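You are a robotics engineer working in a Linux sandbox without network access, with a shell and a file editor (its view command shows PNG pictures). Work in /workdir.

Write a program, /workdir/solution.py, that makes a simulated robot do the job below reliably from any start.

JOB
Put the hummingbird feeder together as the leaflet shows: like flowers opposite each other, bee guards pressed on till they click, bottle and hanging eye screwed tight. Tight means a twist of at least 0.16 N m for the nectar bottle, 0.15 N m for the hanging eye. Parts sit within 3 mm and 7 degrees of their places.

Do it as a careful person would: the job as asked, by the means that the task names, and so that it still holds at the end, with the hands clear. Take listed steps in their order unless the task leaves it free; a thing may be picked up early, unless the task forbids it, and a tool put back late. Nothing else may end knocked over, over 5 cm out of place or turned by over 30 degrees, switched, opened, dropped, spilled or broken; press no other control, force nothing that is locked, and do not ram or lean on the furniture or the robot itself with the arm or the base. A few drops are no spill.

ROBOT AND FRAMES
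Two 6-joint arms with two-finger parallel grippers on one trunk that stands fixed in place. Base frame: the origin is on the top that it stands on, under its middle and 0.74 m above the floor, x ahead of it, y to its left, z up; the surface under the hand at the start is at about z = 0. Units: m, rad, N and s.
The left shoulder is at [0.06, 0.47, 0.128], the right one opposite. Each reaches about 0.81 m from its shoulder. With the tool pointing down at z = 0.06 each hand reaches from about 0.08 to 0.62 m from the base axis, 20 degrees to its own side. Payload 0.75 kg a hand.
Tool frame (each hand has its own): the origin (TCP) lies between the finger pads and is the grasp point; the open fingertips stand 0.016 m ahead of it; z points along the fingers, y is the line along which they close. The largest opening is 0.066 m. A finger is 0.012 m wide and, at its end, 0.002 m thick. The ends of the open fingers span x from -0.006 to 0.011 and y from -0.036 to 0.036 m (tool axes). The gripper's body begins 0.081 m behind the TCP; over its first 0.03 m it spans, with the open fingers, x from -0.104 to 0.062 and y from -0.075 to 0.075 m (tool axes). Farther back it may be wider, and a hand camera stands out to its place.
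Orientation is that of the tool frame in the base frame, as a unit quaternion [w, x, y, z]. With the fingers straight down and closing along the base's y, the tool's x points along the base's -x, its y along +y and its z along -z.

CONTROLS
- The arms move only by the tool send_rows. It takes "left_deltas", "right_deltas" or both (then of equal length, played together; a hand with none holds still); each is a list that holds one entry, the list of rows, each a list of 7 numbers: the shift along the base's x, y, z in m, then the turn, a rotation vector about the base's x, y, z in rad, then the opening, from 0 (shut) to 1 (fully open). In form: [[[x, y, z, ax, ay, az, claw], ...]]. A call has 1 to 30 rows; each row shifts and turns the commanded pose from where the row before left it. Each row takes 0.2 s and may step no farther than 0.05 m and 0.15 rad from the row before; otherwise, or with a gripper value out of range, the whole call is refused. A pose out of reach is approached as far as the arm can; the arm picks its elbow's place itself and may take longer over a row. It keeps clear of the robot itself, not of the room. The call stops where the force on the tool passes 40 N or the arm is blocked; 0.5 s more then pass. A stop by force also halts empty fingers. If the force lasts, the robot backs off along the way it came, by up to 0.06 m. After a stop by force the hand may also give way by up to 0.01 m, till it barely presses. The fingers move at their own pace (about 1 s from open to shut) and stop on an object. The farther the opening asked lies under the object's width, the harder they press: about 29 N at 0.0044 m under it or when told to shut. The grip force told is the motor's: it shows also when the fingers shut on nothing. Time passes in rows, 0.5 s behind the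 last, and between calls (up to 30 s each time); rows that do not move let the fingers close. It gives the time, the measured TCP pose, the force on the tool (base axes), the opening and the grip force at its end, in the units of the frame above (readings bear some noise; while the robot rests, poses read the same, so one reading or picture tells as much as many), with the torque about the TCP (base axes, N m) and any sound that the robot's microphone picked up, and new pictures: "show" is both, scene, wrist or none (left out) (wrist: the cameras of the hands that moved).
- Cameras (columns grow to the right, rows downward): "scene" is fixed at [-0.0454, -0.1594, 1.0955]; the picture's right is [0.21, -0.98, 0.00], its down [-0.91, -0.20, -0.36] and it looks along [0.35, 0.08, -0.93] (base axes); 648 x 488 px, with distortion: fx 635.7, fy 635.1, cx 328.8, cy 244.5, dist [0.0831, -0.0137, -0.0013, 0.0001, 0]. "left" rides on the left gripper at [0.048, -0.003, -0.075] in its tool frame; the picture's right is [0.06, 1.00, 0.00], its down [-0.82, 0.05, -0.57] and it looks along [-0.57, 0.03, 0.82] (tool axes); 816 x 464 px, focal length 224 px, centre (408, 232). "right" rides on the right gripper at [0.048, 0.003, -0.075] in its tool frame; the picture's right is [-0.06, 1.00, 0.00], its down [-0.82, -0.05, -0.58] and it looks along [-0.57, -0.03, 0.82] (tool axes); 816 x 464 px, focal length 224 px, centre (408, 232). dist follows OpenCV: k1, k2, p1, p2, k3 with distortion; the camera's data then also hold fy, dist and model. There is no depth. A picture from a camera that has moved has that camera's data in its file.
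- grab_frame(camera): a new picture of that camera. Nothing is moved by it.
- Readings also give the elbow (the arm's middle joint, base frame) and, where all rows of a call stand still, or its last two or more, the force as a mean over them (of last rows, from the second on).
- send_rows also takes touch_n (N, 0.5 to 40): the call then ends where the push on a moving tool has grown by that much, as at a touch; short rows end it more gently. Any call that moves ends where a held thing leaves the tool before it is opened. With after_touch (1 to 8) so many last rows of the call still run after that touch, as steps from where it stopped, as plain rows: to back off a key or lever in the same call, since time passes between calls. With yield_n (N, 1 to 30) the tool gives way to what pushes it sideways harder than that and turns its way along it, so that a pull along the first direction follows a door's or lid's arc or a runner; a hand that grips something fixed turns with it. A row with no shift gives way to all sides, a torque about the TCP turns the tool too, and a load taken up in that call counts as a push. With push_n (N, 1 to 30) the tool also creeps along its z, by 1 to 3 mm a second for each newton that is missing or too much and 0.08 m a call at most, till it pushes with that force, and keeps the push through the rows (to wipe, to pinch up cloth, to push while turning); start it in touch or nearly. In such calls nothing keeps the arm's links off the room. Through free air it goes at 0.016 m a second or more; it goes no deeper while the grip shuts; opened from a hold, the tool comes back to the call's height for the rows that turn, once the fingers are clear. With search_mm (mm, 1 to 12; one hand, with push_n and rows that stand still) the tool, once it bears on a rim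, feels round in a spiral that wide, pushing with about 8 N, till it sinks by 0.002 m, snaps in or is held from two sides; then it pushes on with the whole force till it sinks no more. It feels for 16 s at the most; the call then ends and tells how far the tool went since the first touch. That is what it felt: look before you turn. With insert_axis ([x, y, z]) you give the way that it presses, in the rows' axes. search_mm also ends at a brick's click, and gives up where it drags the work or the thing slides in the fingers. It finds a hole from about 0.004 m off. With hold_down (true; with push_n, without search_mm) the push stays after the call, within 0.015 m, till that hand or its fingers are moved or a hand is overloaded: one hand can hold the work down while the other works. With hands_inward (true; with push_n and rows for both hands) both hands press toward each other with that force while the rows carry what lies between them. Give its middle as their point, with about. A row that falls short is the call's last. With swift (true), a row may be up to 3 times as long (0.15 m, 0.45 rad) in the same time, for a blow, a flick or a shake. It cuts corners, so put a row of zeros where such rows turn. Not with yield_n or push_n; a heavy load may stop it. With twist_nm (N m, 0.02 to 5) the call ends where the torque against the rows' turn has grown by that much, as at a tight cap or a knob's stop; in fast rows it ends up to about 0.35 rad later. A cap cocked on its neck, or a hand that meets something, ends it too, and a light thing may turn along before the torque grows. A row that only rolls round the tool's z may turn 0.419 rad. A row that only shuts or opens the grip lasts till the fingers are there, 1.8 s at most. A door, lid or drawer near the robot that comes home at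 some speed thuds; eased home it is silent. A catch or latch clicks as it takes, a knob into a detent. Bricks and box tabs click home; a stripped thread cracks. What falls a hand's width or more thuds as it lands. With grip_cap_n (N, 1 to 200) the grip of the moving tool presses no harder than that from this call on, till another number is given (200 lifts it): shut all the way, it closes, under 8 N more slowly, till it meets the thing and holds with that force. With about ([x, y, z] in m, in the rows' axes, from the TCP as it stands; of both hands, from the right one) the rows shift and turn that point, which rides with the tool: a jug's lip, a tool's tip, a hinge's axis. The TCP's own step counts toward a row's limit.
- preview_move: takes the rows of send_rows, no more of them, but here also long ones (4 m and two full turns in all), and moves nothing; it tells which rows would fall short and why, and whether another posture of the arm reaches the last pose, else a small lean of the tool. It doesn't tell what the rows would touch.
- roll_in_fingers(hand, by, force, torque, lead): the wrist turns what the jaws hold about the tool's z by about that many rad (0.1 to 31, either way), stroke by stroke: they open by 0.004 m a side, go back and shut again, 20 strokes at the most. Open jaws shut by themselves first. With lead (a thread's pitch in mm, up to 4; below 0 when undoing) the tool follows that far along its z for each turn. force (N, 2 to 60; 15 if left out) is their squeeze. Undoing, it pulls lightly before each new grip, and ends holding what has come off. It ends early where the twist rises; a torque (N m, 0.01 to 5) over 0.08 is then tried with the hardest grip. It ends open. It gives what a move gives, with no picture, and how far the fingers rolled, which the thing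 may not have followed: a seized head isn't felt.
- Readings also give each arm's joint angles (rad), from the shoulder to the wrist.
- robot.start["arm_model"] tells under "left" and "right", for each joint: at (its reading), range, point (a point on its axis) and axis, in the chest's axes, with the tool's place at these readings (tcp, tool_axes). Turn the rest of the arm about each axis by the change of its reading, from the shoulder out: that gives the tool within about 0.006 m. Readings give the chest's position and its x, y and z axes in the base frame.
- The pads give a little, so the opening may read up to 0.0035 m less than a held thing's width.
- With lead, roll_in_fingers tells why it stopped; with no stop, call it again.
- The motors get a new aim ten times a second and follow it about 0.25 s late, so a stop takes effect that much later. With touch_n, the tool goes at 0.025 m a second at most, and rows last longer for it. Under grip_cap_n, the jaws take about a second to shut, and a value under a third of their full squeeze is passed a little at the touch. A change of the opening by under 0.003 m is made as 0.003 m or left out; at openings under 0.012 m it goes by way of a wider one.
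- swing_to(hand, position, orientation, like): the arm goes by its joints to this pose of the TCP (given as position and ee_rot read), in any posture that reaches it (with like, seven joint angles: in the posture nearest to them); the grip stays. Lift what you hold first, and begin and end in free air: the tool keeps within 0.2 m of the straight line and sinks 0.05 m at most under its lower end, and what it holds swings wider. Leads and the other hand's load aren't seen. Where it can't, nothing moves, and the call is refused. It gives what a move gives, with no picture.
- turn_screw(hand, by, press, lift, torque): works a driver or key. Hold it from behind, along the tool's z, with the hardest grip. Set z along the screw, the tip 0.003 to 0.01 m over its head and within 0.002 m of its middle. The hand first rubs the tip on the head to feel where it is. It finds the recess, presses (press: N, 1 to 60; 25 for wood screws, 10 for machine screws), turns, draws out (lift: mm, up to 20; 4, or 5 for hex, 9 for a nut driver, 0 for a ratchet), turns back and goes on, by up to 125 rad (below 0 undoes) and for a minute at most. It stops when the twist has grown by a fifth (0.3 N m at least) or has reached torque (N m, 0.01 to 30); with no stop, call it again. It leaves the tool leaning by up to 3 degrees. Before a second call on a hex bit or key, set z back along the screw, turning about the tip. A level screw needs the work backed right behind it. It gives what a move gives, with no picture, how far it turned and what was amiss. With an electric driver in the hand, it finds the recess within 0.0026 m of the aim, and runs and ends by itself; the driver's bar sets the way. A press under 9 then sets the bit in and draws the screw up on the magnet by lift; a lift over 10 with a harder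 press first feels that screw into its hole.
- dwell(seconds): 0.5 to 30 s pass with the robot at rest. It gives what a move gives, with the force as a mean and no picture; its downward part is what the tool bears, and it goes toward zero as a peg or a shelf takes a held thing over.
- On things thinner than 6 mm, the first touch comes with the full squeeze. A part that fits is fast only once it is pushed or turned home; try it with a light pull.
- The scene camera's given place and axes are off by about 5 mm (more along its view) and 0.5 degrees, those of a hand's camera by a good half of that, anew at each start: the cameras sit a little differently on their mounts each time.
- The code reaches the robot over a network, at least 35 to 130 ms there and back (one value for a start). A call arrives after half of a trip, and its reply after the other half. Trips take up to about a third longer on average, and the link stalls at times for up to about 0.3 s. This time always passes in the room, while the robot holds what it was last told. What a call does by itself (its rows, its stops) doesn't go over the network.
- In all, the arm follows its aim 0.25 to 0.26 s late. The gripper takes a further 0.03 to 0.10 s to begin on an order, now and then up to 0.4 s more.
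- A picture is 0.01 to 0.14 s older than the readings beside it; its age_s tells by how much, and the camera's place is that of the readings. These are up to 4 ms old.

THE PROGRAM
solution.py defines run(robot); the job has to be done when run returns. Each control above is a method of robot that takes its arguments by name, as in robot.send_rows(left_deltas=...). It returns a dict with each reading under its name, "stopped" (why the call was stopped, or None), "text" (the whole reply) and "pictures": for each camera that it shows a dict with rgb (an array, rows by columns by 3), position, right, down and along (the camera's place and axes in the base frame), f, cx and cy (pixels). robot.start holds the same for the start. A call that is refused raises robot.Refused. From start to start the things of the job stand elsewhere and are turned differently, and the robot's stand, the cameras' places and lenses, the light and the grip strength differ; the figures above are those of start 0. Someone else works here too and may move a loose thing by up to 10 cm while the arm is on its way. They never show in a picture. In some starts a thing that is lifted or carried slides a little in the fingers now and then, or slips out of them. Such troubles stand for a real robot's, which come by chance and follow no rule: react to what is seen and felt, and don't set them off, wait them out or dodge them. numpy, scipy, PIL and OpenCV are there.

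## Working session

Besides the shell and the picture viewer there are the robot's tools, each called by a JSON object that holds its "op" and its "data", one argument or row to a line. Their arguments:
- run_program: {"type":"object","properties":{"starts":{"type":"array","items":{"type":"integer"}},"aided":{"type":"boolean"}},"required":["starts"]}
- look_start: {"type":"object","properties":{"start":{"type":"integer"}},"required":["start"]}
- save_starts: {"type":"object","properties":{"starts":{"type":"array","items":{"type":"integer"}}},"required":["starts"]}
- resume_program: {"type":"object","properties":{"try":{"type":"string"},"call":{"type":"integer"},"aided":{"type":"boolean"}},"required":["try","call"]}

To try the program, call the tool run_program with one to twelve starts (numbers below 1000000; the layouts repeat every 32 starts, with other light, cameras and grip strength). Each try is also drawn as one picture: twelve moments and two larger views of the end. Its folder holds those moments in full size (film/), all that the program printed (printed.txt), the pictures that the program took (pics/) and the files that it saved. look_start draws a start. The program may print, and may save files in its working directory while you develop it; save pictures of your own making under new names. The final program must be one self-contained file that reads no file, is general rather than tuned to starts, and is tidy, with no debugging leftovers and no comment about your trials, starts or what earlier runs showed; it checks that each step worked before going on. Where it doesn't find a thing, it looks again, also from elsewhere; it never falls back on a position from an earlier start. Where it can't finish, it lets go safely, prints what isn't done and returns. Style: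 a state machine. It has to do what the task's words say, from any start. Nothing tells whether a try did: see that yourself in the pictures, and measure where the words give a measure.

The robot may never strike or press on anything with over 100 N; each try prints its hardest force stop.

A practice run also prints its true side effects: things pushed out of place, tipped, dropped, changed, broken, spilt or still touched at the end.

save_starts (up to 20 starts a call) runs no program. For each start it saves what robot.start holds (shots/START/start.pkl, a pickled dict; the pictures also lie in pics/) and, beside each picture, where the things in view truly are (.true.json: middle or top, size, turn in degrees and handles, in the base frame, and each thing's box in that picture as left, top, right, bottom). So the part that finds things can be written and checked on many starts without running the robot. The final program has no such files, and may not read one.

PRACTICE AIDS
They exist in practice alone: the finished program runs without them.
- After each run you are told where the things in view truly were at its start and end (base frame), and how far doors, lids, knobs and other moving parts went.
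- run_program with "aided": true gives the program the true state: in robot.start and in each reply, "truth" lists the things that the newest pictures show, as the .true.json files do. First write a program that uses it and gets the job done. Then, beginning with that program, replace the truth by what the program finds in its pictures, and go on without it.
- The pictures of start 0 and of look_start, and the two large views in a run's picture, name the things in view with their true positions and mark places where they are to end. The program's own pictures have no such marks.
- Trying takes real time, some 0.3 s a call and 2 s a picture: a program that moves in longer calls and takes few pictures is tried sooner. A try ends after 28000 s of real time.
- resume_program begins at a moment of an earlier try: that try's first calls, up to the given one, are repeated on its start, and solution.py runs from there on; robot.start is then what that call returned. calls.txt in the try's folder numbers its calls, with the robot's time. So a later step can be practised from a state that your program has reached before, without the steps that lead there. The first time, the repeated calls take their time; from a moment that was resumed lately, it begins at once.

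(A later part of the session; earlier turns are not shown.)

```bash
cd /workdir; cat src/10_geometry.py src/20_vision.py src/30_parts.py src/32_kinds.py
```

```text
import collections
import contextlib
import copy
import enum
import itertools
import math

import cv2
import numpy as np
from scipy.optimize import least_squares
from scipy.spatial.transform import Rotation

UP = np.array([0.0, 0.0, 1.0])
NEVER = -math.inf


# ---------------------------------------------------------------- geometry

def turn(vector):
    return cv2.Rodrigues(np.asarray(vector, float))[0]


def turn_of(matrix):
    return Rotation.from_matrix(matrix).as_rotvec()


def about_y(angle):
    c, s = math.cos(angle), math.sin(angle)
    return np.array([[c, 0.0, s], [0.0, 1.0, 0.0], [-s, 0.0, c]])


def about_z(angle):
    c, s = math.cos(angle), math.sin(angle)
    return np.array([[c, -s, 0.0], [s, c, 0.0], [0.0, 0.0, 1.0]])


def frame(position=(0, 0, 0), axes=None):
    result = np.eye(4)
    result[:3, 3] = position
    if axes is not None:
        result[:3, :3] = axes
    return result


def inverse(pose):
    return frame(-pose[:3, :3].T @ pose[:3, 3], pose[:3, :3].T)


def carry(pose, points):
    return np.asarray(points) @ pose[:3, :3].T + pose[:3, 3]


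def shifted(pose, shift):
    return frame(pose[:3, 3] + shift, pose[:3, :3])


def norm(vector):
    return float(np.linalg.norm(vector))


def unit(vector):
    return np.asarray(vector, float) / max(norm(vector), 1e-12)


def wrap(angle, period=2 * math.pi):
    return (angle + period / 2) % period - period / 2


def heading(vector):
    return math.atan2(vector[1], vector[0])


def angle_between(a, b):
    return math.atan2(norm(np.cross(a, b)), float(np.dot(a, b)))


def bend(a, b):
    """The smallest turn that takes direction a to direction b."""
    return turn(unit(np.cross(a, b)) * angle_between(a, b))


def on_table(x, y, yaw=0.0):
    return frame([x, y, 0.0], about_z(yaw))


def levelled(pose):
    return on_table(*pose[:2, 3], heading(pose[:3, 0]))


def wrap_spin(axes, fold):
    """The turn of these axes, as a vector, for a thing that looks the same fold times a turn."""
    spin = heading(axes[:, 0])
    return turn_of(axes @ about_z(wrap(spin, 2 * math.pi / fold) - spin))


def hand_axes(yaw, pitch=0.0):
    """Fingers down, camera looking along the heading yaw; pitch points the fingers that way too."""
    return about_z(yaw) @ about_y(math.pi - pitch)


# ------------------------------------------------------------------ vision

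WOOD = np.array([190.0, 157.0, 116.0], np.float32)


def ramp(value, low, high):
    return np.clip((value - low) / (high - low), 0.0, 1.0)


def tints(rgb):
    r, g, b = rgb[..., 0], rgb[..., 1], rgb[..., 2]
    return (r - g) / (r + g + 12), (g - b) / (g + b + 12), rgb.max(axis=-1)


def likeness(colour, rgb):
    """How much (0 to 1) white-balanced pixels look like the named colour."""
    warm, sallow, bright = tints(rgb)
    if colour == "red":
        return ramp(warm - 0.5 * np.abs(sallow), 0.13, 0.33)
    if colour == "green":
        return ramp(warm, 0.02, -0.14)
    if colour == "yellow":
        return ramp(sallow - 0.7 * np.abs(warm), 0.17, 0.33)
    if colour == "pink":
        return ramp(sallow, 0.02, -0.04) * ramp(warm, 0.55, 0.42) * ramp(warm, 0.05, 0.15)
    if colour == "ivory":
        return ramp(np.abs(sallow), 0.115, 0.06) * ramp(np.abs(warm - 0.06), 0.25, 0.12) * ramp(bright, 70, 110)
    if colour == "white":
        return ramp(np.abs(warm) + np.abs(sallow), 0.17, 0.08) * ramp(bright, 70, 110)
    if colour == "glossy red":
        glare = ramp(sallow - 0.15 * warm, 0.05, 0.02) * ramp(bright, 175, 205) * ramp(warm, 0.0, 0.03)
        return np.maximum(likeness("red", rgb), glare)
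    if colour == "glass":
        return np.maximum(likeness("white", rgb), likeness("red", rgb))
    if colour == "dark":
        return ramp(bright, 150, 90)
    if colour == "dim":
        return ramp(bright, 150, 90) * ramp(warm, -0.12, -0.02) * ramp(warm, 0.4, 0.25)
    if colour == "black":
        return np.maximum(ramp(bright, 115, 75) * ramp(np.abs(warm) + np.abs(sallow), 0.24, 0.12), ramp(bright, 60, 42))
    return ramp(np.abs(warm - 0.09) + np.abs(sallow - 0.15), 0.2, 0.12)


class Shape:
    """A part as its colour, convex solids whose union makes its outline, and rims of dark holes (at z = 0, underneath)."""

    def __init__(self, colour, solids, holes=()):
        self.colour, self.solids, self.holes = colour, solids, holes


def circle(radius, z, centre=(0.0, 0.0), count=48):
    a = np.linspace(0, 2 * math.pi, count, endpoint=False)
    return np.stack([centre[0] + radius * np.cos(a), centre[1] + radius * np.sin(a), np.full(count, z)], axis=1)


def lathe(profile, centre=(0.0, 0.0), count=48):
    return np.vstack([circle(radius, z, centre, count) for radius, z in profile])


class View:
    """One picture with the camera's pose, white-balanced on the table's wood."""

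    def __init__(self, picture, camera):
        self.camera, self.focal = camera, picture["f"]
        self.middle = np.array([picture["cx"], picture["cy"]]) - 0.5
        rgb = np.asarray(picture["rgb"], np.float32)
        self.size = np.array(rgb.shape[1::-1])
        self.rgb = cv2.GaussianBlur(rgb, (0, 0), 0.6) * (WOOD / self.wood_in(rgb))
        self.hidden = np.zeros(rgb.shape[:2], np.uint8)

    def wood_in(self, rgb):
        v, u = np.mgrid[2:rgb.shape[0]:6, 2:rgb.shape[1]:6]
        pixels, spots = rgb[v, u].reshape(-1, 3), self.on_level(np.stack([u.ravel(), v.ravel()], 1), 0.0)
        warm, sallow, bright = tints(pixels)
        keep = ((np.abs(spots[:, 0] - 0.3) < 0.35) & (np.abs(spots[:, 1]) < 0.55) & (bright > 75)
                & (np.abs(warm - 0.06) < 0.14) & (sallow > -0.06) & (sallow < 0.35))
        return np.median(pixels[keep], axis=0) if keep.sum() > 200 else WOOD

    def project(self, points):
        local = (np.asarray(points) - self.camera[:3, 3]) @ self.camera[:3, :3]
        return self.focal * local[..., :2] / np.maximum(local[..., 2:], 0.004) + self.middle

    def rays(self, pixels):
        flat = (np.asarray(pixels, float) - self.middle) / self.focal
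        return np.concatenate([flat, np.ones(flat.shape[:-1] + (1,))], axis=-1) @ self.camera[:3, :3].T

    def on_level(self, pixels, z):
        rays = self.rays(pixels)
        return self.camera[:3, 3] + rays * (z - self.camera[2, 3]) / np.minimum(rays[..., 2:], -1e-6)

    def sample(self, pixels, image=None):
        grid = pixels.astype(np.float32)
        return cv2.remap(self.rgb if image is None else image, grid[..., 0], grid[..., 1], cv2.INTER_LINEAR,
                         borderMode=cv2.BORDER_REPLICATE)

    def marked(self, mask, pixels):
        """Whether pixels lie in the mask or outside of the picture."""
        whole = np.round(pixels).astype(int)
        inside = np.clip(whole, 0, self.size - 1)
        return (mask[inside[..., 1], inside[..., 0]] > 0) | (whole != inside).any(axis=-1)

    def read(self, image, points):
        """An image's values at these points, and whether each is in plain and steep enough view."""
        pixels = self.project(points)
        whole = np.clip(np.round(pixels).astype(int), 0, self.size - 1)
        offset = points - self.camera[:3, 3]
        steep = (np.hypot(offset[..., 0], offset[..., 1]) < -1.5 * offset[..., 2]) & (offset @ self.camera[:3, 2] > 0.02)
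        return image[whole[..., 1], whole[..., 0]], steep & ~self.marked(self.hidden, pixels)

    def outline_of(self, solids, pose):
        mask = np.zeros_like(self.hidden)
        for solid in solids:
            points = carry(pose, solid)
            points = points[(points - self.camera[:3, 3]) @ self.camera[:3, 2] > 0.004]
            if len(points):
                hull = cv2.convexHull(np.clip(self.project(points), -4000, 4000).astype(np.float32))
                cv2.fillConvexPoly(mask, np.round(hull[:, 0] * 16).astype(np.int32), 1, shift=4)
        return mask

    def without(self, solids, pose, margin=2, spared=()):
        """The same view with these solids hidden."""
        view = copy.copy(self)
        mask = cv2.dilate(self.outline_of(solids, pose), np.ones((2 * margin + 1,) * 2, np.uint8))
        view.hidden = self.hidden | (mask & ~self.outline_of(spared, pose))
        return view

    def contour(self, shape, pose):
        """Visible points of the shape's outline and hole rims, their normals in the picture, and which are rims."""
        mask = self.outline_of(shape.solids, pose)
        height = carry(inverse(pose), self.camera[:3, 3])[2]
        facing = [hole for hole in shape.holes if (height - hole[0, 2] if hole[0, 2] else -height) > 0.02]
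        points, normals, rims = [], [], []
        for solid, is_rim in [(s, False) for s in shape.solids] + [(hole, True) for hole in facing]:
            flat = np.clip(self.project(carry(pose, solid)), -4000, 4000)
            corner = cv2.convexHull(flat.astype(np.float32), returnPoints=False)[:, 0]
            after = np.roll(corner, -1)
            sides = flat[after] - flat[corner]
            lengths = np.linalg.norm(sides, axis=1) + 1e-9
            ends = np.cumsum(lengths)
            marks = np.linspace(0, ends[-1], int(np.clip(ends[-1] / 2.5, 10, 200)), endpoint=False)
            side = np.searchsorted(ends, marks, side="right")
            share = (1 - (ends[side] - marks) / lengths[side])[:, None]
            point = solid[corner[side]] * (1 - share) + solid[after[side]] * share
            normal = sides[side][:, ::-1] * [1, -1] / lengths[side, None]
            where = self.project(carry(pose, point))
            normal *= np.sign(np.sum(normal * (where - flat[corner].mean(axis=0)), axis=1))[:, None]
            seen = ~(self.marked(self.hidden, where + 2 * normal) | self.marked(self.hidden, where - 2 * normal))
            if not is_rim:
                seen &= ~self.marked(mask, where + 1.8 * normal)
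            points.append(point[seen])
            normals.append(normal[seen])
            rims.append(np.full(seen.sum(), is_rim))
        return np.vstack(points), np.vstack(normals), np.concatenate(rims)

    def edges(self, colour, where, normals, rims, reach):
        """How far along the normals the picture's edges lie, and whether one was found."""
        span = 5
        steps = np.arange(-2 * reach - span - 2, 2 * reach + span + 3) / 2
        line = where[:, None] + steps[:, None] * normals[:, None]
        rgb = self.sample(line)
        like, light = likeness(colour, rgb), np.log(rgb.max(axis=-1) + 15)
        signal = np.where(rims[:, None], -1.6 * light, like)
        total = np.cumsum(np.pad(signal, ((0, 0), (1, 0))), axis=1)
        k = np.arange(span + 2, len(steps) - span - 2)
        drop = (total[:, k] - total[:, k - span] - total[:, k + span + 1] + total[:, k + 1]) / span
        drop = np.where(rims[:, None], drop * like[:, k + span], drop)
        blocked = self.marked(self.hidden, line)
        drop *= ~(blocked[:, k - span] | blocked[:, k + span])
        best = np.argmax(drop * np.exp(-0.5 * (steps[k] / (1.2 * reach)) ** 2), axis=1)
        rows = np.arange(len(where))
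        found, centre = drop[rows, best] > 0.25, k[best]
        window = rgb[rows[:, None], centre[:, None] + np.arange(-span, span + 1)]
        inner, outer = window[:, :2].mean(axis=1), window[:, -2:].mean(axis=1)
        contrast = np.sum((inner - outer) ** 2, axis=1)
        mix = np.clip(np.einsum("nsc,nc->ns", window - outer[:, None], inner - outer) / (contrast[:, None] + 1), 0, 1)
        return steps[centre] + (mix.sum(axis=1) - span - 0.5) / 2, found & (contrast > 150)


class Fit:
    """A pose with the share of the visible contour that agrees with it, and how much of it was visible."""

    def __init__(self, pose, agreement=0.0, points=0, spread=None):
        self.pose, self.agreement, self.points, self.spread = pose, agreement, points, spread

    @property
    def merit(self):
        return self.agreement * math.sqrt(self.points)

    def good(self, agreement=0.55, points=16):
        return self.agreement >= agreement and self.points >= points


def fit(view, shape, guess, doubt, reaches=(8, 4, 2, 2), axes=np.eye(3)):
    """Moves a shape onto the picture's edges. doubt: sigmas of the guess's shift and turn along these axes."""
    pose, own = guess, np.kron(np.eye(2), guess[:3, :3].T @ axes)
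    weight = own @ np.diag(1 / np.square(doubt)) @ own.T
    for reach in reaches:
        points, normals, rims = view.contour(shape, pose)
        if len(points) < 6:
            return Fit(guess)
        where = view.project(carry(pose, points))
        offsets, found = view.edges(shape.colour, where, normals, rims, reach)
        if found.sum() < 5:
            return Fit(guess, 0.0, len(points))
        target = (where + offsets[:, None] * normals)[found]
        model, normal = points[found], normals[found]
        for scale in (reach, reach / 2, reach / 3):
            now = view.project(carry(pose, model))
            miss = np.sum((target - now) * normal, axis=1)
            moves = [np.broadcast_to(axis, model.shape) for axis in np.eye(3)] + [np.cross(a, model) for a in np.eye(3)]
            slope = np.stack([np.sum((view.project(carry(pose, model + 1e-5 * m)) - now) * normal, axis=1) / 1e-5
                              for m in moves], axis=1)
            trust = 0.5 / (1 + (miss / scale) ** 2) ** 2
            back = inverse(pose) @ guess
            gain = slope.T @ (slope * trust[:, None]) + weight
            change = np.linalg.solve(gain, slope.T @ (trust * miss) + weight @ np.r_[back[:3, 3], turn_of(back[:3, :3])])
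            pose = pose @ frame(change[:3], turn(change[3:]))
    miss = np.sum((target - view.project(carry(pose, model))) * normal, axis=1)
    return Fit(pose, float(np.sum(np.abs(miss) < 1.2)) / len(points), len(points), np.linalg.inv(gain))


# -------------------------------------------------------------------- parts

MM = 0.001
FULL_OPENING = 0.066
SPOUTS = [np.array([0.052 * math.cos(a), 0.052 * math.sin(a), 0.0]) for a in np.radians([45, 135, 225, 315])]
SPOUT_TOP, COLLAR_TOP, STUD_END = 0.055, 0.047, 0.175
RING_SEAT, FLOWER_SEAT, GUARD_REST, GUARD_SEAT = 0.012, 0.034, 0.048, 0.046
BOTTLE_SEAT, MOAT_SEAT, EYE_SEAT = 0.034, 0.156, 0.167


def turned(*profile, centre=(0.0, 0.0), count=48):
    """A round solid from (radius, height) pairs in millimetres."""
    return lathe(np.array(profile) * MM, centre, count)


COLLAR = turned((23.5, 34), (23.5, 47))
ROUND_BASE = Shape("red", [turned((76, 6), (76, 11), count=72), turned((72, 11), (72, 28.5), (68.4, 34), count=72), COLLAR],
                   [circle(0.019, COLLAR_TOP)])
SPOUT = Shape("red", [turned((4, 46), (4, 54), (3, 55), count=16)], [circle(0.0016, SPOUT_TOP, count=12)])
STEMS, BORES = ([points + spout for spout in SPOUTS] for points in (SPOUT.solids[0], SPOUT.holes[0]))
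BASE = Shape("red", ROUND_BASE.solids + STEMS, ROUND_BASE.holes + BORES)
RINGED_BASE = Shape("red", [turned((73.5, 22.7), (72, 28.5), (68.4, 34), count=72), COLLAR] + STEMS, BASE.holes)


def hoop(profile, count, corners=3):
    """A ring with this cross-section, (radius, height) pairs in millimetres, as convex pieces."""
    return [np.array([[r * math.cos(a), r * math.sin(a), z] for r, z in profile
                      for a in np.linspace(k, k + 1, corners) * 2 * math.pi / count]) * MM for k in range(count)]


def tube(radius, z, thickness):
    return circle(thickness, 0, (radius, z), 8)[:, :2]


PETALS = circle(0.01155, 0, count=5)
FLOWERS = {name: Shape(colour, [turned((6.85, 5.7), (6.85, 11.6), centre=p, count=14) for p in PETALS]
                         + [turned((10.5, 0), (10.5, 12), count=20)], [circle(0.00485, z, count=16) for z in (0.012, 0.0)])
           for name, colour in (("pink", "pink"), ("white", "ivory"))}
GUARD = Shape("yellow", [turned((7.85, 0), (7.85, 10.9), (4.2, 14.5), count=24)], [circle(0.0049, 0.0, count=16)])
SIEVE = Shape("yellow", [], [circle(0.0008, 0.0145, hole, 6) for hole in circle(0.00265, 0, count=6)])
MOAT = Shape("green", [turned((23.4, 0), (27.7, 17.2))], [circle(0.0045, 0.011, count=16)])
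SPOKE = np.array([[r, y, z] for r in (78, 97) for y in (-2.6, 2.6) for z in (0.8, 4)]) * MM
RING = Shape("green", hoop([(74.3, 0), (74.3, 11.7), (78.2, 11.7), (78.2, 0)], 24) + hoop(tube(97.4, 2.6, 2.5), 24)
             + [SPOKE @ about_z(k * math.pi / 4).T for k in range(8)])
EYE_RING_HEIGHT = 0.0307
EYE = Shape("black", [turned((11.4, -0.2), (11.4, 11.5), (7.5, 17.5), count=24)]
            + [piece[:, [0, 2, 1]] + UP * EYE_RING_HEIGHT for piece in hoop(tube(14, 0, 3.5), 12, 2)])
CLOSE_EYE = Shape("dim", EYE.solids)
CAP = Shape("glossy red", [turned((23, 119), (23, 122)), turned((3.5, 122), (3.5, 141), count=16)])
STUD = Shape("red", [turned((3.5, -8), (3.5, 0), count=16)])
GLASS = [turned((17.8, 0.3), (17.8, 15), count=24), turned((20.8, 17.4), (20.8, 26.3), count=24),
         turned((20.8, 26.3), (27.5, 47), (27.5, 113.3), (22.6, 119), count=24)]
WHOLE_BOTTLE = Shape("glass", CAP.solids + [turned((22.8, 14.7), (22.8, 17.4))] + GLASS)
LEAFLET_LEAN = math.radians(27)
LEAFLET = np.array([[0.0, y, z] for y in np.linspace(-0.215, 0.215, 20) for z in np.linspace(-0.005, 0.305, 16)])


def mirrored(points, opening):
    return [(np.array(points) * MM + [0, opening / 2, 0]) * [1, side, 1] for side in (-1, 1)]


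def fingers(opening):
    return mirrored([[8.4, -0.1, 15.2], [-1.5, -0.1, 15.2], [8.4, 1.6, 15.2],
                     [19.1, 27, -40], [-21.4, 5.4, -40], [-21.4, 27, -40]], opening)


def finger_roots(opening):
    return mirrored([[27, 17, -40], [27, 300, -40], [-24, 4, -40], [-30, 4, -55], [-200, 4, -60], [-200, 300, -60]], opening)


TIP = np.array([0.0034, 0.0, 0.0152])


def every(count, first=0.0):
    return first + np.arange(count) * 2 * math.pi / count


class Grip:
    """Where the pads take a part (mm): its width there, the heights on it, and how far behind the fingertips."""

    def __init__(self, width, force, heights, depth, spins=None, aside=0.0, on_axis=False):
        self.width, self.force, self.spins = width * MM, force, spins
        self.spots = [np.array([0.0, y, z]) * MM for z in heights for y in sorted({aside, -aside})]
        self.pad = TIP * [not on_axis, 0, 1] - UP * depth * MM
        self.opening = min(self.width + 0.018, FULL_OPENING)

    def grasps(self, pose, lean):
        """Poses of the hand in the part's axes that close level."""
        spins = every(24, heading(pose[2, :2])) if self.spins is None else self.spins
        return [frame(about_z(spin) @ spot, hand_axes(spin, lean)) @ frame(-self.pad)
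                for spot in self.spots for spin in spins if abs(pose[2, :3] @ about_z(spin)[:, 1]) < 0.2]


class Kind:
    """A sort of part: its looks and grips, upright and lying, and the room it takes (discs of height and radius, mm).

    It may be let go at a tilt of up to slack and still stand; from its head it is turned to the tilt halfway.
    """

    def __init__(self, name, count, shape, discs, grip, lying_grip=None, lying_shape=None, studs=(), slack=0.0, halfway=1.53):
        self.name, self.count, self.shape, self.grip, self.slack, self.halfway = name, count, shape, grip, slack, halfway
        self.lying_shape, self.lying_grip = lying_shape or shape, lying_grip or grip
        self.discs = np.array([[0, 0, z * MM, r * MM] for z, r in discs] + list(studs))
        self.radius, self.middle = self.discs[:, 3].max(), UP * self.discs[:, 2].max() / 2
        self.hull = np.vstack([circle(r, z, (x, y), 8 if r < 0.05 else 16) for x, y, z, r in self.discs])
        self.skin = np.vstack(self.lying_shape.solids + [circle(r, z, (x, y)) for x, y, z, r in self.discs if r > 0.02 or z == 0])

    def shape_at(self, pose):
        return self.shape if pose[2, 2] > 0.9 else self.lying_shape

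    def cylinders(self, pose):
        lean = norm(pose[:2, 2])
        return [(x, y, radius, z + radius * lean)
                for (x, y, z), radius in zip(carry(pose, self.discs[:, :3]), self.discs[:, 3])]

    def resting(self, place, axes):
        """The pose with these axes that touches the table, with the part's middle over place."""
        return frame([*(place[:2] - axes[:2] @ self.middle), -(self.skin @ axes[2]).min()], axes)


FEEDER_BASE = Kind("base", 1, BASE, [(0, 70), (11, 76), (34, 72), (47, 23.5)], Grip(47, 40, [43], 6),
                   studs=[[*spout[:2], SPOUT_TOP, 0.004] for spout in SPOUTS])
PERCH_RING = Kind("perch ring", 1, RING, [(0, 78), (3, 100), (12, 78)], Grip(3.9, 40, [9], 3.5, every(8, math.pi / 8), 76.2))
PINK_FLOWER, WHITE_FLOWER = (Kind(f"{colour} flower", 2, FLOWERS[colour], [(0, 10.5), (12, 18)],
                                  Grip(35, 25, [8.6], 5.6, every(10, math.pi / 2)), halfway=1.25)
                             for colour in ("pink", "white"))
BEE_GUARD = Kind("bee guard", 4, GUARD, [(0, 7.85), (11, 7.85), (14.5, 4.2)], Grip(15.7, 40, [7], 5), slack=0.28)
NECTAR_BOTTLE = Kind("bottle", 1, CAP, [(0, 18), (17, 23), (48, 29), (70, 29), (91, 29), (112, 29), (122, 23), (141, 3.5)],
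                     Grip(58, 40, [100], 14, on_axis=True), Grip(58, 40, [80, 100, 60], 9), WHOLE_BOTTLE)
ANT_MOAT = Kind("ant moat", 1, MOAT, [(0, 23.4), (17.2, 27.7)], Grip(55.4, 15, [16], 10))
HANGING_EYE = Kind("hanging eye", 1, EYE, [(0, 11.4), (11.5, 11.4), (30.7, 17.5), (48, 5)],
                   Grip(22.8, 40, [6.5], 4.5, every(2)), Grip(35, 25, [30.7], 2.5, every(2, math.pi / 2)), slack=0.28)
LOOSE_KINDS = (PERCH_RING, NECTAR_BOTTLE, ANT_MOAT, PINK_FLOWER, WHITE_FLOWER, BEE_GUARD, HANGING_EYE)
ON_SPOUTS = (PINK_FLOWER, WHITE_FLOWER, BEE_GUARD)
RESTS = {PERCH_RING: [UP * RING_SEAT], NECTAR_BOTTLE: [UP * (BOTTLE_SEAT + 0.009)], ANT_MOAT: [UP * MOAT_SEAT],
         HANGING_EYE: [UP * (EYE_SEAT + 0.004)], BEE_GUARD: [spout + UP * GUARD_REST for spout in SPOUTS],
         **dict.fromkeys((PINK_FLOWER, WHITE_FLOWER), [spout + UP * FLOWER_SEAT for spout in SPOUTS])}
FEEDER_GRIP, EYE_RING_GRIP = Grip(58, 40, [134], 14, on_axis=True), Grip(7, 40, [42], 18, every(2), on_axis=True)


class Part:
    """One part; seat is its pose in the base's axes once it is on, and it is fast once that is checked."""

    def __init__(self, kind, pose):
        self.kind, self.pose, self.seat, self.fast, self.riders = kind, pose, None, False, []

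    @property
    def upright(self):
        return self.pose[2, 2] > 0.9

    @property
    def shape(self):
        return self.kind.shape_at(self.pose)

    @property
    def close_shape(self):
        """Its looks in the hand or on the feeder."""
        return CLOSE_EYE if self.kind is HANGING_EYE else self.shape

    @property
    def grip(self):
        if self.kind is HANGING_EYE and self.seat is not None:
            return EYE_RING_GRIP
        if any(rider.kind is NECTAR_BOTTLE for rider in self.riders):
            return FEEDER_GRIP
        return self.kind.grip if self.upright else self.kind.lying_grip

    @property
    def place(self):
        return carry(self.pose, self.kind.middle)[:2]

    @property
    def whole(self):
        return [self] + self.riders

    @property
    def hull(self):
        return np.vstack([self.kind.hull] + [carry(rider.seat, rider.kind.hull) for rider in self.riders])

    def overlap(self, grasp):
        """How far the hand must back off from a grasp to have its fingertips clear of the part."""
        skin = carry(inverse(grasp), np.vstack([self.kind.skin, self.hull]))
        return TIP[2] - skin[np.hypot(skin[:, 0], skin[:, 1]) < 0.035, 2].min() + 0.012
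```

```bash
cd /workdir; cat src/35_room.py src/40_arm.py src/45_finding.py
```

```text
# ---------------------------------------------------------------- clearance

BODY = np.array([[x, y, z] for z in (-0.081, -0.13) for x, y in
                 [(0.062, -0.03), (0.062, 0), (0.062, 0.03), (-0.104, -0.025), (-0.104, 0.025), (-0.07, -0.03), (-0.07, 0.03)]
                 + [(x, y) for x in (-0.035, 0.0, 0.035) for y in (-0.075, -0.04, 0.04, 0.075)]]
                + [[0.062, y, -0.066] for y in (-0.02, 0.02)] + [[0.0, 0.0, -0.07]])
FINGER = np.array([[x, y, z] for xs, ys, z in [((-2, 8), (2,), 15), ((-7, 11), (8,), 0), ((-12, 14), (15,), -14),
                                              ((-17, 17), (3, 22), -28), ((-22, 25), (5, 22, 40), -40),
                                              ((-30, 25), (5, 42), -62)] for x in xs for y in ys])
FIXTURES = [(0.0, 0.0, 0.05, 0.06), (-0.02, 0.0, 0.04, 1.0), (0.05, 0.47, 0.125, 0.04), (0.05, -0.47, 0.125, 0.04),
            (0.06, 0.47, 0.092, 0.21), (0.06, -0.47, 0.092, 0.21)]


def beyond(*sides):
    """The distance from a convex body, given the distances beyond its sides."""
    return np.sqrt(sum(np.maximum(side, 0) ** 2 for side in sides)) + np.minimum(np.max(sides, axis=0), 0)


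class Room:
    """What the arms keep clear of: the table, the leaflet and upright cylinders (x, y, radius, top)."""

    def __init__(self):
        self.things = {}
        self.put_leaflet(on_table(0.45, 0.0), 0.32)

    def put_leaflet(self, foot, half_width=0.22):
        self.panel, self.half_width = foot @ frame(axes=about_y(LEAFLET_LEAN)), half_width

    def from_leaflet(self, points):
        behind, aside, up = ((points - self.panel[:3, 3]) @ self.panel[:3, :3]).T
        return beyond(-behind, np.abs(aside) - self.half_width, up - 0.3)

    def cylinders(self, without):
        return np.array(FIXTURES + [c for name, thing in self.things.items() if name not in without for c in thing]).T

    def gap(self, points, without=()):
        """The least distance of the points from anything but the named things."""
        x, y, radius, top = self.cylinders(without)
        apart = beyond(np.hypot(points[:, :1] - x, points[:, 1:2] - y) - radius, points[:, 2:] - top)
        least = min(apart.min(), self.from_leaflet(points).min())
        return float(least if "table" in without else min(least, points[:, 2].min()))

    def margin(self, places, without=()):
        """How far places on the table are from anything but the named things."""
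        x, y, radius, _ = self.cylinders(without)
        apart = np.hypot(places[:, :1] - x, places[:, 1:2] - y) - radius
        return np.minimum(apart.min(axis=1), self.from_leaflet(np.c_[places, np.zeros(len(places))]))


# -------------------------------------------------------------------- arms

UPPER_ARM, UPPER_BEND = math.hypot(0.05955, 0.3), math.atan2(0.05955, 0.3)
FOREARM, WRIST_TO_TCP = 0.3, 0.1997
STIFFNESS = np.array([43.0, 265.0, 227.0, 10.0, 37.0, 10.4])
WRIST = np.vstack([circle(0.04, z, count=6) for z in (-0.17, -0.23)])
UNDER_FOREARM = np.array([[0.035, y, -z] for y in (-0.035, 0.035) for z in np.arange(0.05, 0.26, 0.04)])
SHOULDER = np.eye(6)[1]
USUAL_LEAD = np.array([[-4, -39, -14, -4, -8, -4], [4, -1, 4, 4, 3, 4]]) / 1000
LEAD_PER_REACH = np.outer([-0.081, -0.021], SHOULDER)


class Trouble(Exception):
    """A step did not come out as it should."""


class Surprise(Exception):
    """A part has been seen to lie otherwise than a move was planned for."""


class Arm:
    """One arm: kinematics, the commanded joints, and moves that allow for the joints' friction."""

    def __init__(self, link, room, side):
        self.link, self.room, self.side = link, room, side
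        self.load = np.zeros((0, 3))
        model = link.reply["arm_model"][side]
        self.sense = math.copysign(1.0, model["axis"][0][2])
        self.shoulder = np.array(model["point"][1]) + link.reply["chest position"]
        self.limits = np.delete(np.array(model["range"]), 2, axis=0) + [0.11, -0.11]
        self.home = frame([0.25, math.copysign(0.42, self.shoulder[1]), 0.25], hand_axes(0.0))
        self.zero, self.calibrated = np.zeros(6), False
        picture = link.reply["pictures"][side]
        axes = Rotation.from_matrix(np.array([picture["right"], picture["down"], picture["along"]]).T).as_matrix()
        self.seat = inverse(self.read_pose) @ frame(picture["position"], axes)
        self.aim, self.adrift = self.joints, True
        self.opening = FULL_OPENING
        self.lead = USUAL_LEAD.copy()

    def reading(self, name):
        return np.array(self.link.reply[f"{self.side}_{name}"])

    @property
    def read_pose(self):
        w, x, y, z = self.reading("ee_rot")
        return frame(self.reading("position"), Rotation.from_quat([x, y, z, w]).as_matrix())

    @property
    def joints(self):
        rough = np.delete(self.reading("joint angles"), 2)
        fine = self.backward(self.read_pose, rough)
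        return fine if fine is not None and np.abs(fine - rough).max() < 0.02 else rough

    @property
    def pose(self):
        return self.pose_at(self.joints)

    @property
    def width(self):
        return float(self.reading("gripper_width"))

    def distance(self, place):
        return norm(place[:2] - self.shoulder[:2])

    def pose_at(self, q):
        return self.forward(q + self.zero)

    def joints_for(self, pose):
        q = self.backward(pose)
        return None if q is None else q - self.zero

    def forward(self, q):
        upper, fore = q[1] + UPPER_BEND, q[1] + q[2]
        waist = about_z(self.sense * q[0])
        wrist = self.shoulder + waist @ [UPPER_ARM * math.sin(upper) + FOREARM * math.sin(fore), 0,
                                         UPPER_ARM * math.cos(upper) + FOREARM * math.cos(fore)]
        axes = waist @ about_y(fore) @ about_z(self.sense * q[3]) @ about_y(q[4]) @ about_z(self.sense * q[5])
        return frame(wrist + WRIST_TO_TCP * axes[:, 2], axes)

    def backward(self, pose, near=None):
        """The joints for a pose, limits aside; the wrist is bent the way that it is in near."""
        wrist = pose[:3, 3] - WRIST_TO_TCP * pose[:3, 2] - self.shoulder
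        span = norm(wrist)
        if not 0.05 < span < UPPER_ARM + FOREARM - 0.001:
            return None
        waist, slope = heading(wrist), math.atan2(norm(wrist[:2]), wrist[2])
        upper = slope - math.acos((UPPER_ARM ** 2 + span ** 2 - FOREARM ** 2) / (2 * UPPER_ARM * span))
        fore = slope + math.acos((FOREARM ** 2 + span ** 2 - UPPER_ARM ** 2) / (2 * FOREARM * span))
        rest = (about_z(waist) @ about_y(fore)).T @ pose[:3, :3]
        way = -1 if near is not None and near[4] < 0 else 1
        return np.array([self.sense * waist, upper - UPPER_BEND, fore - upper + UPPER_BEND,
                         self.sense * math.atan2(way * rest[1, 2], way * rest[0, 2]),
                         way * math.acos(min(1.0, max(-1.0, rest[2, 2]))),
                         self.sense * math.atan2(way * rest[2, 1], -way * rest[2, 0])])

    def ease(self, pose):
        """How far (rad) a pose is from the joints' ends and from a straight elbow or wrist."""
        q = self.joints_for(pose)
        return -1.0 if q is None else self.ease_of(q)

    def ease_of(self, q):
        return min((q - self.limits[:, 0]).min(), (self.limits[:, 1] - q).min(),
                   q[2] - 0.4, q[4] - 0.2, 2.85 - q[2])

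    def solve(self, pose):
        q = self.joints_for(pose)
        if q is None or (q < self.limits[:, 0]).any() or (q > self.limits[:, 1]).any():
            raise Trouble(f"the {self.side} arm cannot reach {pose[:3, 3].round(3)}")
        return q

    def row(self, start, end):
        a, b = self.forward(start), self.forward(end)
        return [*map(float, b[:3, 3] - a[:3, 3]), *map(float, turn_of(b[:3, :3] @ a[:3, :3].T)),
                self.opening / FULL_OPENING]

    def send(self, aims, free=True, **options):
        """Plays the commanded joints in order; gives why it stopped, or None."""
        for first in range(0, len(aims), 30):
            part, before = aims[first:first + 30], self.joints
            rows = [self.row(a, b) for a, b in zip([self.aim] + part, part)]
            reply = self.link.call("send_rows", **{f"{self.side}_deltas": [rows]}, **options)
            stopped = reply["stopped"] or ("out of reach" if "out of reach" in reply["text"] else None)
            if stopped or "push_n" in options:
                self.aim, self.adrift = self.joints, True
                return stopped
            self.aim = part[-1]
        if free and len(part) > 1:
            last = part[-1] - part[-2]
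            for j in np.flatnonzero((np.abs(last) > 0.0015) & (np.abs(self.joints - before) > 0.008) | (np.abs(last) > 0.02)):
                self.learn_lead(j, last[j], 0.3)
        return None

    def leads(self, q):
        """How far the command has to run ahead of each joint, backwards and forwards; the shoulder's load adds to it."""
        return self.lead + LEAD_PER_REACH * (self.distance(self.forward(q)[:3, 3]) - 0.4)

    def learn_lead(self, joint, way, gain):
        """Notes how far the command runs ahead of a joint that has just moved this way."""
        q, side, lead = self.joints, int(way > 0), self.lead[:, joint]
        miss = np.clip(self.aim[joint] - q[joint] - self.leads(q)[side, joint], -0.02, 0.02)
        lead += gain * miss * np.where(np.arange(2) == side, 1.0, 0.4)
        lead[1 - side] -= math.copysign(max(0.8 * np.ptp(USUAL_LEAD[:, joint]) - (lead[1] - lead[0]), 0.0), way)

    def led(self, goal, way):
        backwards, forwards = self.leads(goal)
        return goal + np.where(way > 0, forwards, backwards)

    def slack(self, q):
        """The command that holds the joints at q without urging any of them."""
        return q + self.leads(q).mean(axis=0)

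    def anchor(self):
        """After a stop the commanded pose is only roughly known; a swing to where the hand is makes it known again."""
        if self.adrift:
            aim, self.adrift = self.slack(self.joints), False
            pose = self.forward(aim)
            x, y, z, w = Rotation.from_matrix(pose[:3, :3]).as_quat().tolist()
            with contextlib.suppress(Trouble):
                self.link.call("swing_to", hand=self.side, position=pose[:3, 3].tolist(), orientation=[w, x, y, z],
                               like=np.insert(aim, 2, 0.0).tolist())
                self.aim = aim

    def steps(self, start, end, step):
        for count in range(1, 200):
            path = [start + (end - start) * k / count for k in range(count + 1)]
            rows = [self.row(a, b) for a, b in zip(path, path[1:])]
            if (np.abs(end - start).max() / count < 0.14
                    and all(norm(r[:3]) <= step and norm(r[3:6]) <= 0.14 for r in rows)):
                return path[1:]

    def body(self, pose):
        """Points on the hand without its fingers, on the wrist and under the forearm."""
        q = self.backward(pose)
        forearm = frame(pose[:3, 3] - WRIST_TO_TCP * pose[:3, 2], None if q is None else about_z(self.sense * q[0]) @ about_y(q[1] + q[2]))
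        return np.vstack([carry(pose, np.vstack([BODY, WRIST])), carry(forearm, UNDER_FOREARM)])

    def outline(self, pose):
        """Points on the arm, its fingers and its load."""
        return np.vstack([self.body(pose), carry(pose, np.vstack(mirrored(FINGER, self.opening) + [self.load]))])

    def detours(self, start, goal):
        """Lists of joint waypoints between two postures, the more direct ones first."""
        def lifted(q, height, homeward):
            pose = self.pose_at(q)
            result = self.joints_for(shifted(pose, UP * height + homeward * unit((self.home - pose)[:3, 3] * [1, 1, 0])))
            return q - [0, 2 * height, 0, 0, 0, 0] if result is None or self.ease_of(result) < 0 else result

        yield []
        for detour in [(0.03, 0), (0.06, 0), (0.1, 0), (0.04, 0.06), (0.15, 0), (0.08, 0.12), (0.22, 0), (0.16, 0.16)]:
            first, last = lifted(start, *detour), lifted(goal, *detour)
            yield from ([first], [last], [first, last])
        chance = np.random.default_rng(0)
        for _ in range(150):
            first, last = (lifted(end, chance.uniform(0.02, 0.12), 0.0) for end in (start, goal))
            via = first + chance.uniform() * (last - first) + chance.normal(0, [0.25, 0.3, 0.3, 0, 0.2, 0.5]) - [0, 0.25, 0, 0, 0, 0]
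            if self.ease_of(via) > 0:
                yield [first, via, last]

    def route(self, goal):
        """Joint waypoints to the goal that keep clear of things, as direct as may be."""
        def gap(q):
            return self.room.gap(self.outline(self.pose_at(q)))

        start = self.joints
        ends, best = (gap(start), gap(goal)), (-1.0, [goal])
        for vias in self.detours(start, goal):
            path = [start] + vias + [goal]
            samples = np.vstack([np.linspace(a, b, 3 + int(np.abs(b - a).max() / 0.06)) for a, b in zip(path, path[1:])])
            slack = min(gap(q) - min(0.03, *(end - 0.002 + 0.05 * norm(q - at) for end, at in zip(ends, (start, goal))))
                        for q in samples)
            if slack >= 0:
                return path[1:]
            best = max(best, (slack, path[1:]), key=lambda option: option[0])
        if best[0] < -0.02:
            raise Trouble(f"the {self.side} arm has no free way")
        return best[1]

    def through(self, waypoints, step=0.04):
        aims = [self.aim]
        for q in waypoints:
            aims += self.steps(aims[-1], q, step)
        return aims[1:]

    def must(self, aims, **options):
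        stopped = self.send(aims, **options)
        if stopped:
            raise Trouble(f"the {self.side} arm was stopped: {stopped}")

    def travel(self, pose):
        """Goes through free air to the pose."""
        self.anchor()
        *vias, goal = self.route(self.solve(pose))
        self.must(self.through(vias + [self.led(goal, goal - (vias[-1] if vias else self.joints))]))

    def line(self, pose, step):
        """The commanded joints for a straight way from here to the pose."""
        start, now = self.pose, self.joints
        shift, twist = pose[:3, 3] - start[:3, 3], turn_of(pose[:3, :3] @ start[:3, :3].T)
        count = 1 + int(max(norm(shift) / step, norm(twist) / 0.1))
        path = [now] + [self.solve(frame(start[:3, 3] + shift * k / count, turn(twist * k / count) @ start[:3, :3]))
                        for k in range(1, count + 1)]
        moving, slack = np.ptp(path, axis=0) > 0.002, self.slack(now)
        aims = [self.led(now, path[1] - now)] + [self.led(b, b - a) for a, b in zip(path, path[1:])]
        return self.through([np.where(moving, aim, slack) for aim in aims])

    def glide(self, pose, step=0.006):
        self.must(self.line(pose, step))

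    def drops(self, q):
        """How far the tool sinks for each joint's turn (m per rad)."""
        return np.array([(self.forward(q) - self.forward(q + 1e-6 * step))[2, 3] / 1e-6 for step in np.eye(6)])
< truncated lines 304-319 >
...(np.abs(run), 0.012)
        for attempt in range(tries):
            aims = [self.led(goal - run, -way)] * 2 + [self.led(goal - run * k / 5, way) for k in range(5, -1, -1)]
            self.must(self.through(aims), free=False)
            for j in range(6):
                self.learn_lead(j, way[j], 0.5 if attempt else 0.9)
            miss = carry(self.pose, point) - carry(pose, point)
            along = miss @ unit(back)
            if norm(miss - along * unit(back)) < within and abs(along) < 0.002:
                break

    def bearing(self, q, push):
        """The command that leaves the joints at q while the tool presses down with this force."""
        aim = np.where(SHOULDER * push > 0, self.led(q, SHOULDER), self.slack(q))
        return aim + push * self.drops(q) / STIFFNESS

    def bear(self, q, push, **options):
        return self.send(self.through([self.bearing(q, push)]), free=False, **options)

    def grip(self, opening, force=None):
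        self.opening = min(max(opening, 0.0), FULL_OPENING)
        self.must([self.aim], **({"grip_cap_n": force} if force else {}))

    def shoot(self):
        picture = self.link.call("grab_frame", camera=self.side)["pictures"][self.side]
        return Shot(self, picture, self.joints, self.width)

    def look(self):
        return self.shoot().view()


class Shot(collections.namedtuple("Shot", "arm picture joints width")):
    """A picture with the readings that place it once the arm is calibrated."""

    def view(self):
        hand = self.arm.pose_at(self.joints)
        view = View(self.picture, hand @ self.arm.seat)
        return view.without(fingers(self.width) + finger_roots(self.width), hand, 3 if self.arm.calibrated else 14)


class Link:
    """Keeps the robot's newest readings, and counts the clicks that it hears."""

    def __init__(self, robot):
        self.robot, self.reply, self.clicks = robot, dict(robot.start), 0

    def call(self, name, **arguments):
        try:
            reply = getattr(self.robot, name)(**arguments)
        except self.robot.Refused as refusal:
            raise Trouble(f"{name} was refused: {refusal}") from refusal
        self.reply.update(reply)
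        self.clicks += any(line.startswith("heard") and ("snap" in line or "click" in line) for line in reply["text"].splitlines())
        return reply


# ------------------------------------------------------------------ finding

TABLE_X, TABLE_Y = (-0.07, 0.68), (-0.57, 0.57)
ON_TABLE = [0.01, 0.01, 0.001, 0.005, 0.005, 0.2]
HIGH_UP = [0.01, 0.01, 0.005, 0.005, 0.005, 0.2]
WIDE = (16, 10, 6, 4, 3, 2)
SPINS = every(240)


def table_grid(step, z):
    return np.stack(np.meshgrid(np.arange(*TABLE_X, step), np.arange(*TABLE_Y, step), [z], indexing="ij"), -1)[:, :, 0]


def spread(points, count):
    """So many of the points, as far apart as may be."""
    chosen, apart = [0], np.linalg.norm(points - points[0], axis=1)
    while len(chosen) < min(count, len(points)):
        chosen.append(int(np.argmax(apart)))
        apart = np.minimum(apart, np.linalg.norm(points - points[chosen[-1]], axis=1))
    return chosen


class Pattern:
    """Points that show a part's colour when it rests in one way, and points around it that do not."""

    def __init__(self, kind, axes, yaws, step, solids=None, lift=0.0):
        self.pose = shifted(kind.resting(np.zeros(2), axes), UP * lift)
        self.kind, self.yaws, self.step, self.colour = kind, yaws, step * MM, kind.shape_at(self.pose).colour
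        solids = [carry(self.pose, solid) for solid in solids or kind.shape_at(self.pose).solids]
        inside = np.vstack([solid.mean(axis=0) * (1 - share) + solid * share for solid in solids for share in (0.45, 0.8)])
        self.inside = inside[spread(inside, 40)]
        plan = np.zeros((300, 300), np.uint8)
        for solid in solids:
            cv2.fillConvexPoly(plan, cv2.convexHull(np.round(solid[:, 1::-1] / MM + 150).astype(np.int32)), 1)
        away = cv2.distanceTransform(1 - plan, cv2.DIST_L2, 5) - 4 - 0.25 * np.ptp(inside[:, 2]) / MM
        around = (np.argwhere((away > 0) & (away < 2)) - 150) * MM
        self.around = np.c_[around, np.full(len(around), inside[:, 2].mean())][spread(around, 32)]

    def proposals(self, view, count=5):
        """The poses at which the picture best matches the pattern."""
        like = likeness(self.colour, view.rgb)
        anchor = self.inside[np.argmin(np.linalg.norm(self.inside - self.inside.mean(axis=0), axis=1))]
        cells = table_grid(self.step, anchor[2]).reshape(-1, 3)
        values, seen = view.read(like, cells)
        cells = cells[seen & (values > 0.4)]
        cells = cells[::1 + len(cells) * len(self.yaws) // 40000]
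        if not len(cells):
            return []
        places = np.array([cells - about_z(yaw) @ anchor for yaw in self.yaws])
        scores = 0.0
        for sign, points in ((1, self.inside), (-1, self.around)):
            values, seen = view.read(like, places[:, :, None] + np.array([points @ about_z(yaw).T for yaw in self.yaws])[:, None])
            scores = scores + sign * np.sum(values * seen, axis=-1) / (seen.sum(axis=-1) + 1.0) - 9.0 * (seen.mean(axis=-1) < 0.4)
        poses = []
        while len(poses) < count and scores.max() > 0.35:
            k, cell = np.unravel_index(np.argmax(scores), scores.shape)
            poses.append(on_table(*places[k, cell, :2], self.yaws[k]) @ self.pose)
            scores[np.linalg.norm(places - places[k, cell], axis=-1) < 1.5 * self.kind.radius] = 0
        return poses


UPRIGHT, LYING, ON_SHOULDER, UPSIDE_DOWN = np.eye(3), about_y(math.pi / 2), about_y(2.33), np.diag([1.0, -1.0, -1.0])
HOLDER_FLOOR = 0.005
BASE_PATTERN = Pattern(FEEDER_BASE, UPRIGHT, [0.0], 5, BASE.solids[:2])
PATTERNS = [Pattern(PERCH_RING, UPRIGHT, every(32), 4),
            Pattern(NECTAR_BOTTLE, LYING, every(24) / 2, 6, GLASS[1:]),
            Pattern(NECTAR_BOTTLE, UPRIGHT, [0.0], 3, CAP.solids[:1], HOLDER_FLOOR),
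            Pattern(ANT_MOAT, UPRIGHT, [0.0], 3),
            Pattern(PINK_FLOWER, UPRIGHT, every(5) / 5, 2),
            Pattern(WHITE_FLOWER, UPRIGHT, every(5) / 5, 2),
            Pattern(BEE_GUARD, UPRIGHT, [0.0], 2),
            Pattern(HANGING_EYE, about_y(math.radians(104)) @ about_z(math.pi / 2), every(24), 2),
            Pattern(HANGING_EYE, UPRIGHT, every(12) / 2, 2)]


def around_axis(view, image, pose, points):
    """An image's mean at points of a part, for every turn of SPINS about its axis, and whether all were seen."""
    values, seen = view.read(image, carry(pose, np.array([points @ about_z(spin).T for spin in SPINS])))
    return np.sum(values * seen, axis=1) / np.maximum(seen.sum(axis=1), 1), seen.all(axis=1)


def spun_to_spouts(view, pose, riders):
    """The base's pose, turned as little as has the spouts' bores and the parts on them where the picture does."""
    light, scores = np.log(view.rgb.max(axis=-1) + 15), 0.15 * np.cos(SPINS)
    for spout in SPOUTS:
        (bore, seen), (rim, whole) = (around_axis(view, light, pose, circle(r, SPOUT_TOP, spout, 8)) for r in (0.0006, 0.003))
        scores += np.clip(rim - bore, -0.1, 0.6) * seen * whole
    for rider in riders:
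        like, (*_, z, radius) = likeness(rider.shape.colour, view.rgb), rider.kind.discs[1]
        inside, outside = (around_axis(view, like, pose, carry(rider.seat, circle(radius * size, z)))[0] for size in (0.8, 1.2))
        scores += 2 * (inside - outside)
    return pose @ frame(axes=about_z(SPINS[np.argmax(scores)]))


def spun_to_spokes(view, pose):
    spokes = np.vstack([circle(radius, 0.004, count=8) for radius in (0.084, 0.087, 0.09)])
    scores = around_axis(view, 1 - likeness("wood", view.rgb), pose, spokes)[0]
    return pose @ frame(axes=about_z(wrap(SPINS[np.argmax(scores)], math.pi / 4)))


def fit_holes(view, shape, guess, reach):
    """Shifts a small part across its axis till its holes lie on dark spots; a lone one must be ringed by its colour."""
    light, like = np.log(view.rgb.max(axis=-1) + 15), likeness(shape.colour, view.rgb)
    rims, steps = np.array(shape.holes), np.arange(-reach, reach, 0.0002)
    shifts, middles = np.stack(np.meshgrid(steps, steps, [0.0]), -1).reshape(-1, 1, 3), rims.mean(axis=1, keepdims=True)
    lone, best = len(rims) == 1, (NEVER, None)
    for spin in [0.0] if lone else every(6) / len(rims):
        rings = [(middles + (rims - middles) * size).reshape(-1, 3) @ about_z(spin) for size in (0.55, 1.5)]
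        inner, outer = (view.project(carry(guess, shifts + ring)) for ring in rings)
        darker = np.clip(view.sample(outer, light) - view.sample(inner, light), 0.0, 1.0) * ~view.marked(view.hidden, outer)
        tinted = (view.sample(outer, like) - view.sample(inner, like)) * lone
        scores = np.mean(np.sqrt(darker) * (0.5 + tinted), axis=1)
        k = np.argmax(scores)
        found = Fit(guess @ frame(shifts[k, 0]), np.mean((darker[k] > 0.12) & (tinted[k] > -0.05)), darker.shape[1])
        best = max(best, (scores[k], found), key=lambda option: option[0])
    return best[1]


def fit_resting(view, kind, guess, reaches=WIDE):
    """Fits a part that rests on the table: its place and heading."""
    shape = kind.shape_at(guess)
    found = fit(view, shape, guess, HIGH_UP if shape is CAP else ON_TABLE, reaches)
    if kind is PERCH_RING:
        found = fit(view, RING, spun_to_spokes(view, found.pose), ON_TABLE, (4, 3, 2))
    spin = turn_of(found.pose[:3, :3] @ guess[:3, :3].T)[2]
    found.pose = frame([*found.pose[:2, 3], guess[2, 3]], about_z(spin) @ guess[:3, :3])
    return found


def band_shows(view, pose):
    """Whether the red band round the bottle's neck, which is plainer than the glass, is where this pose has it."""
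    band = np.array([carry(pose, circle(0.0228, z)) for z in np.linspace(0.013, 0.019, 7)])
    facing = np.argsort(np.linalg.norm(band[3] - view.camera[:3, 3], axis=1))[:14]
    return view.sample(view.project(band[:, facing]), likeness("red", view.rgb)).mean(axis=1).max() > 0.5


def fit_close(view, kind, guess):
    """Fits a part from close by, where it also shows whether a flower or a guard has fallen over."""
    def resting(axes):
        return fit_resting(view, kind, kind.resting(carry(guess, kind.middle), axes))

    def sieve_shows(found):
        return kind is BEE_GUARD and fit_holes(view, SIEVE, found.pose, 0.0015).good(0.6)

    first = fit_resting(view, kind, guess)
    if kind.shape_at(guess) is WHOLE_BOTTLE and not first.good(0.5):
        near = fit_resting(view, kind, guess, WIDE[-3:])
        return Fit(near.pose, 0.5, near.points) if band_shows(view, near.pose) else first
    if kind not in ON_SPOUTS or first.pose[2, 2] > 0.9 and sieve_shows(first):
        return first
    ways = [about_z(heading(first.pose[:3, 0])) @ way for way in (UPRIGHT, UPSIDE_DOWN)]
    ways += [about_z(yaw) @ way for way in (LYING, ON_SHOULDER) for yaw in every(12) if kind is BEE_GUARD]
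    return max([first, *map(resting, ways)], key=lambda found: found.merit * (1 + 0.03 * (found is first) + sieve_shows(found)))


def sightings(view, kind):
    """Fits of this kind of part wherever a picture seems to show one."""
    guesses = [pose for pattern in PATTERNS if pattern.kind is kind for pose in pattern.proposals(view)]
    guesses += [kind.resting(carry(pose, kind.middle), about_z(math.pi) @ pose[:3, :3])
                for pose in guesses if kind.shape_at(pose) is WHOLE_BOTTLE]
    return [found for found in (fit_resting(view, kind, guess) for guess in guesses) if found.good(0.4, 10)]


def support(views, part):
    """How far the pictures that should show a part bear it out, and the part as the best of them has it."""
    total, best = 0.0, (0.0, part.pose)
    for view in views:
        seen = view.read(view.hidden, carry(part.pose, part.kind.hull))[1].mean()
        if seen > 0.4:
            found = fit_resting(view, part.kind, part.pose)
            steep = unit(view.camera[:3, 3] - part.pose[:3, 3])[2]
            total += (found.agreement - 0.4) * seen * steep ** 2
            best = max(best, (found.agreement ** 2 * seen * steep, found.pose), key=lambda option: option[0])
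    return total, Part(part.kind, best[1])


def find_parts(views, kind, count, room):
    """The likeliest parts of a kind, up to so many, each with the support that the pictures give it."""
    candidates, parts = [], []
    for found in sorted((found for view in views for found in sightings(view, kind)), key=lambda found: -found.merit):
        part = Part(kind, found.pose)
        if room.margin(part.place[None])[0] > min(kind.radius / 2, 0.012) and not any(
                norm(part.place - other.place) < 0.006 and part.pose[:3, 2] @ other.pose[:3, 2] > 0.9 for other in candidates):
            candidates.append(part)
    for score, part in sorted((support(views, part) for part in candidates[:8 * count + 12]), key=lambda option: -option[0]):
        if len(parts) < count and all(norm(part.place - other.place) > kind.radius + 0.01 for _, other in parts):
            parts.append((score, part))
    return parts


def mosaic(views, z, feature):
    """A feature of the pictures, seen from above at this height and averaged over them, and where any saw it."""
    grid = table_grid(2 * MM, z)
    readings = [view.read(feature(view.rgb), grid) for view in views]
    count = sum(seen.astype(float) for _, seen in readings)
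    return grid, sum(values * seen for values, seen in readings) / np.maximum(count, 1), count > 0


def find_leaflet(views):
    """The middle of the leaflet's foot, with its x pointing behind it."""
    grid, white, seen = mosaic(views, 0.0, lambda rgb: likeness("white", rgb))
    evidence, best = (white - 0.4) * seen, (NEVER, None)
    cells = np.stack(np.mgrid[-50:51, -135:136], axis=-1) * 2 * MM
    for yaw in np.radians(np.arange(-12, 13, 2)):
        behind, aside = np.moveaxis(cells @ about_z(yaw)[:2, :2], -1, 0)
        kernel = np.where((behind > 0) & (np.abs(aside) < 0.21), 1.0, -1.0) * (np.abs(behind) < 0.03) * (np.abs(aside) < 0.26)
        score = cv2.filter2D(evidence, -1, kernel, borderType=cv2.BORDER_CONSTANT)
        cell = np.unravel_index(np.argmax(score), score.shape)
        best = max(best, (score[cell], on_table(*grid[cell][:2], yaw)), key=lambda option: option[0])
    return best[1]


def find_holder(views):
    """The bottle holder shows as a light ring of the table's colour with shade inside and outside of it."""
    grid, light, seen = mosaic(views, 0.017, lambda rgb: np.log(rgb.max(axis=-1) + 15) * likeness("wood", rgb))
    light, score = np.where(seen, light, np.nan), 0.0
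    for angle in every(32):
        inner, top, outer = (np.roll(light, np.round(-radius / 2 * about_z(angle)[:2, 0]).astype(int), axis=(0, 1))
                             for radius in (16, 23, 30))
        score = score + np.nan_to_num(np.clip(top - np.maximum(inner, outer), -0.15, 0.15), nan=-0.02)
    return grid[np.unravel_index(np.argmax(score), score.shape)][:2]
```

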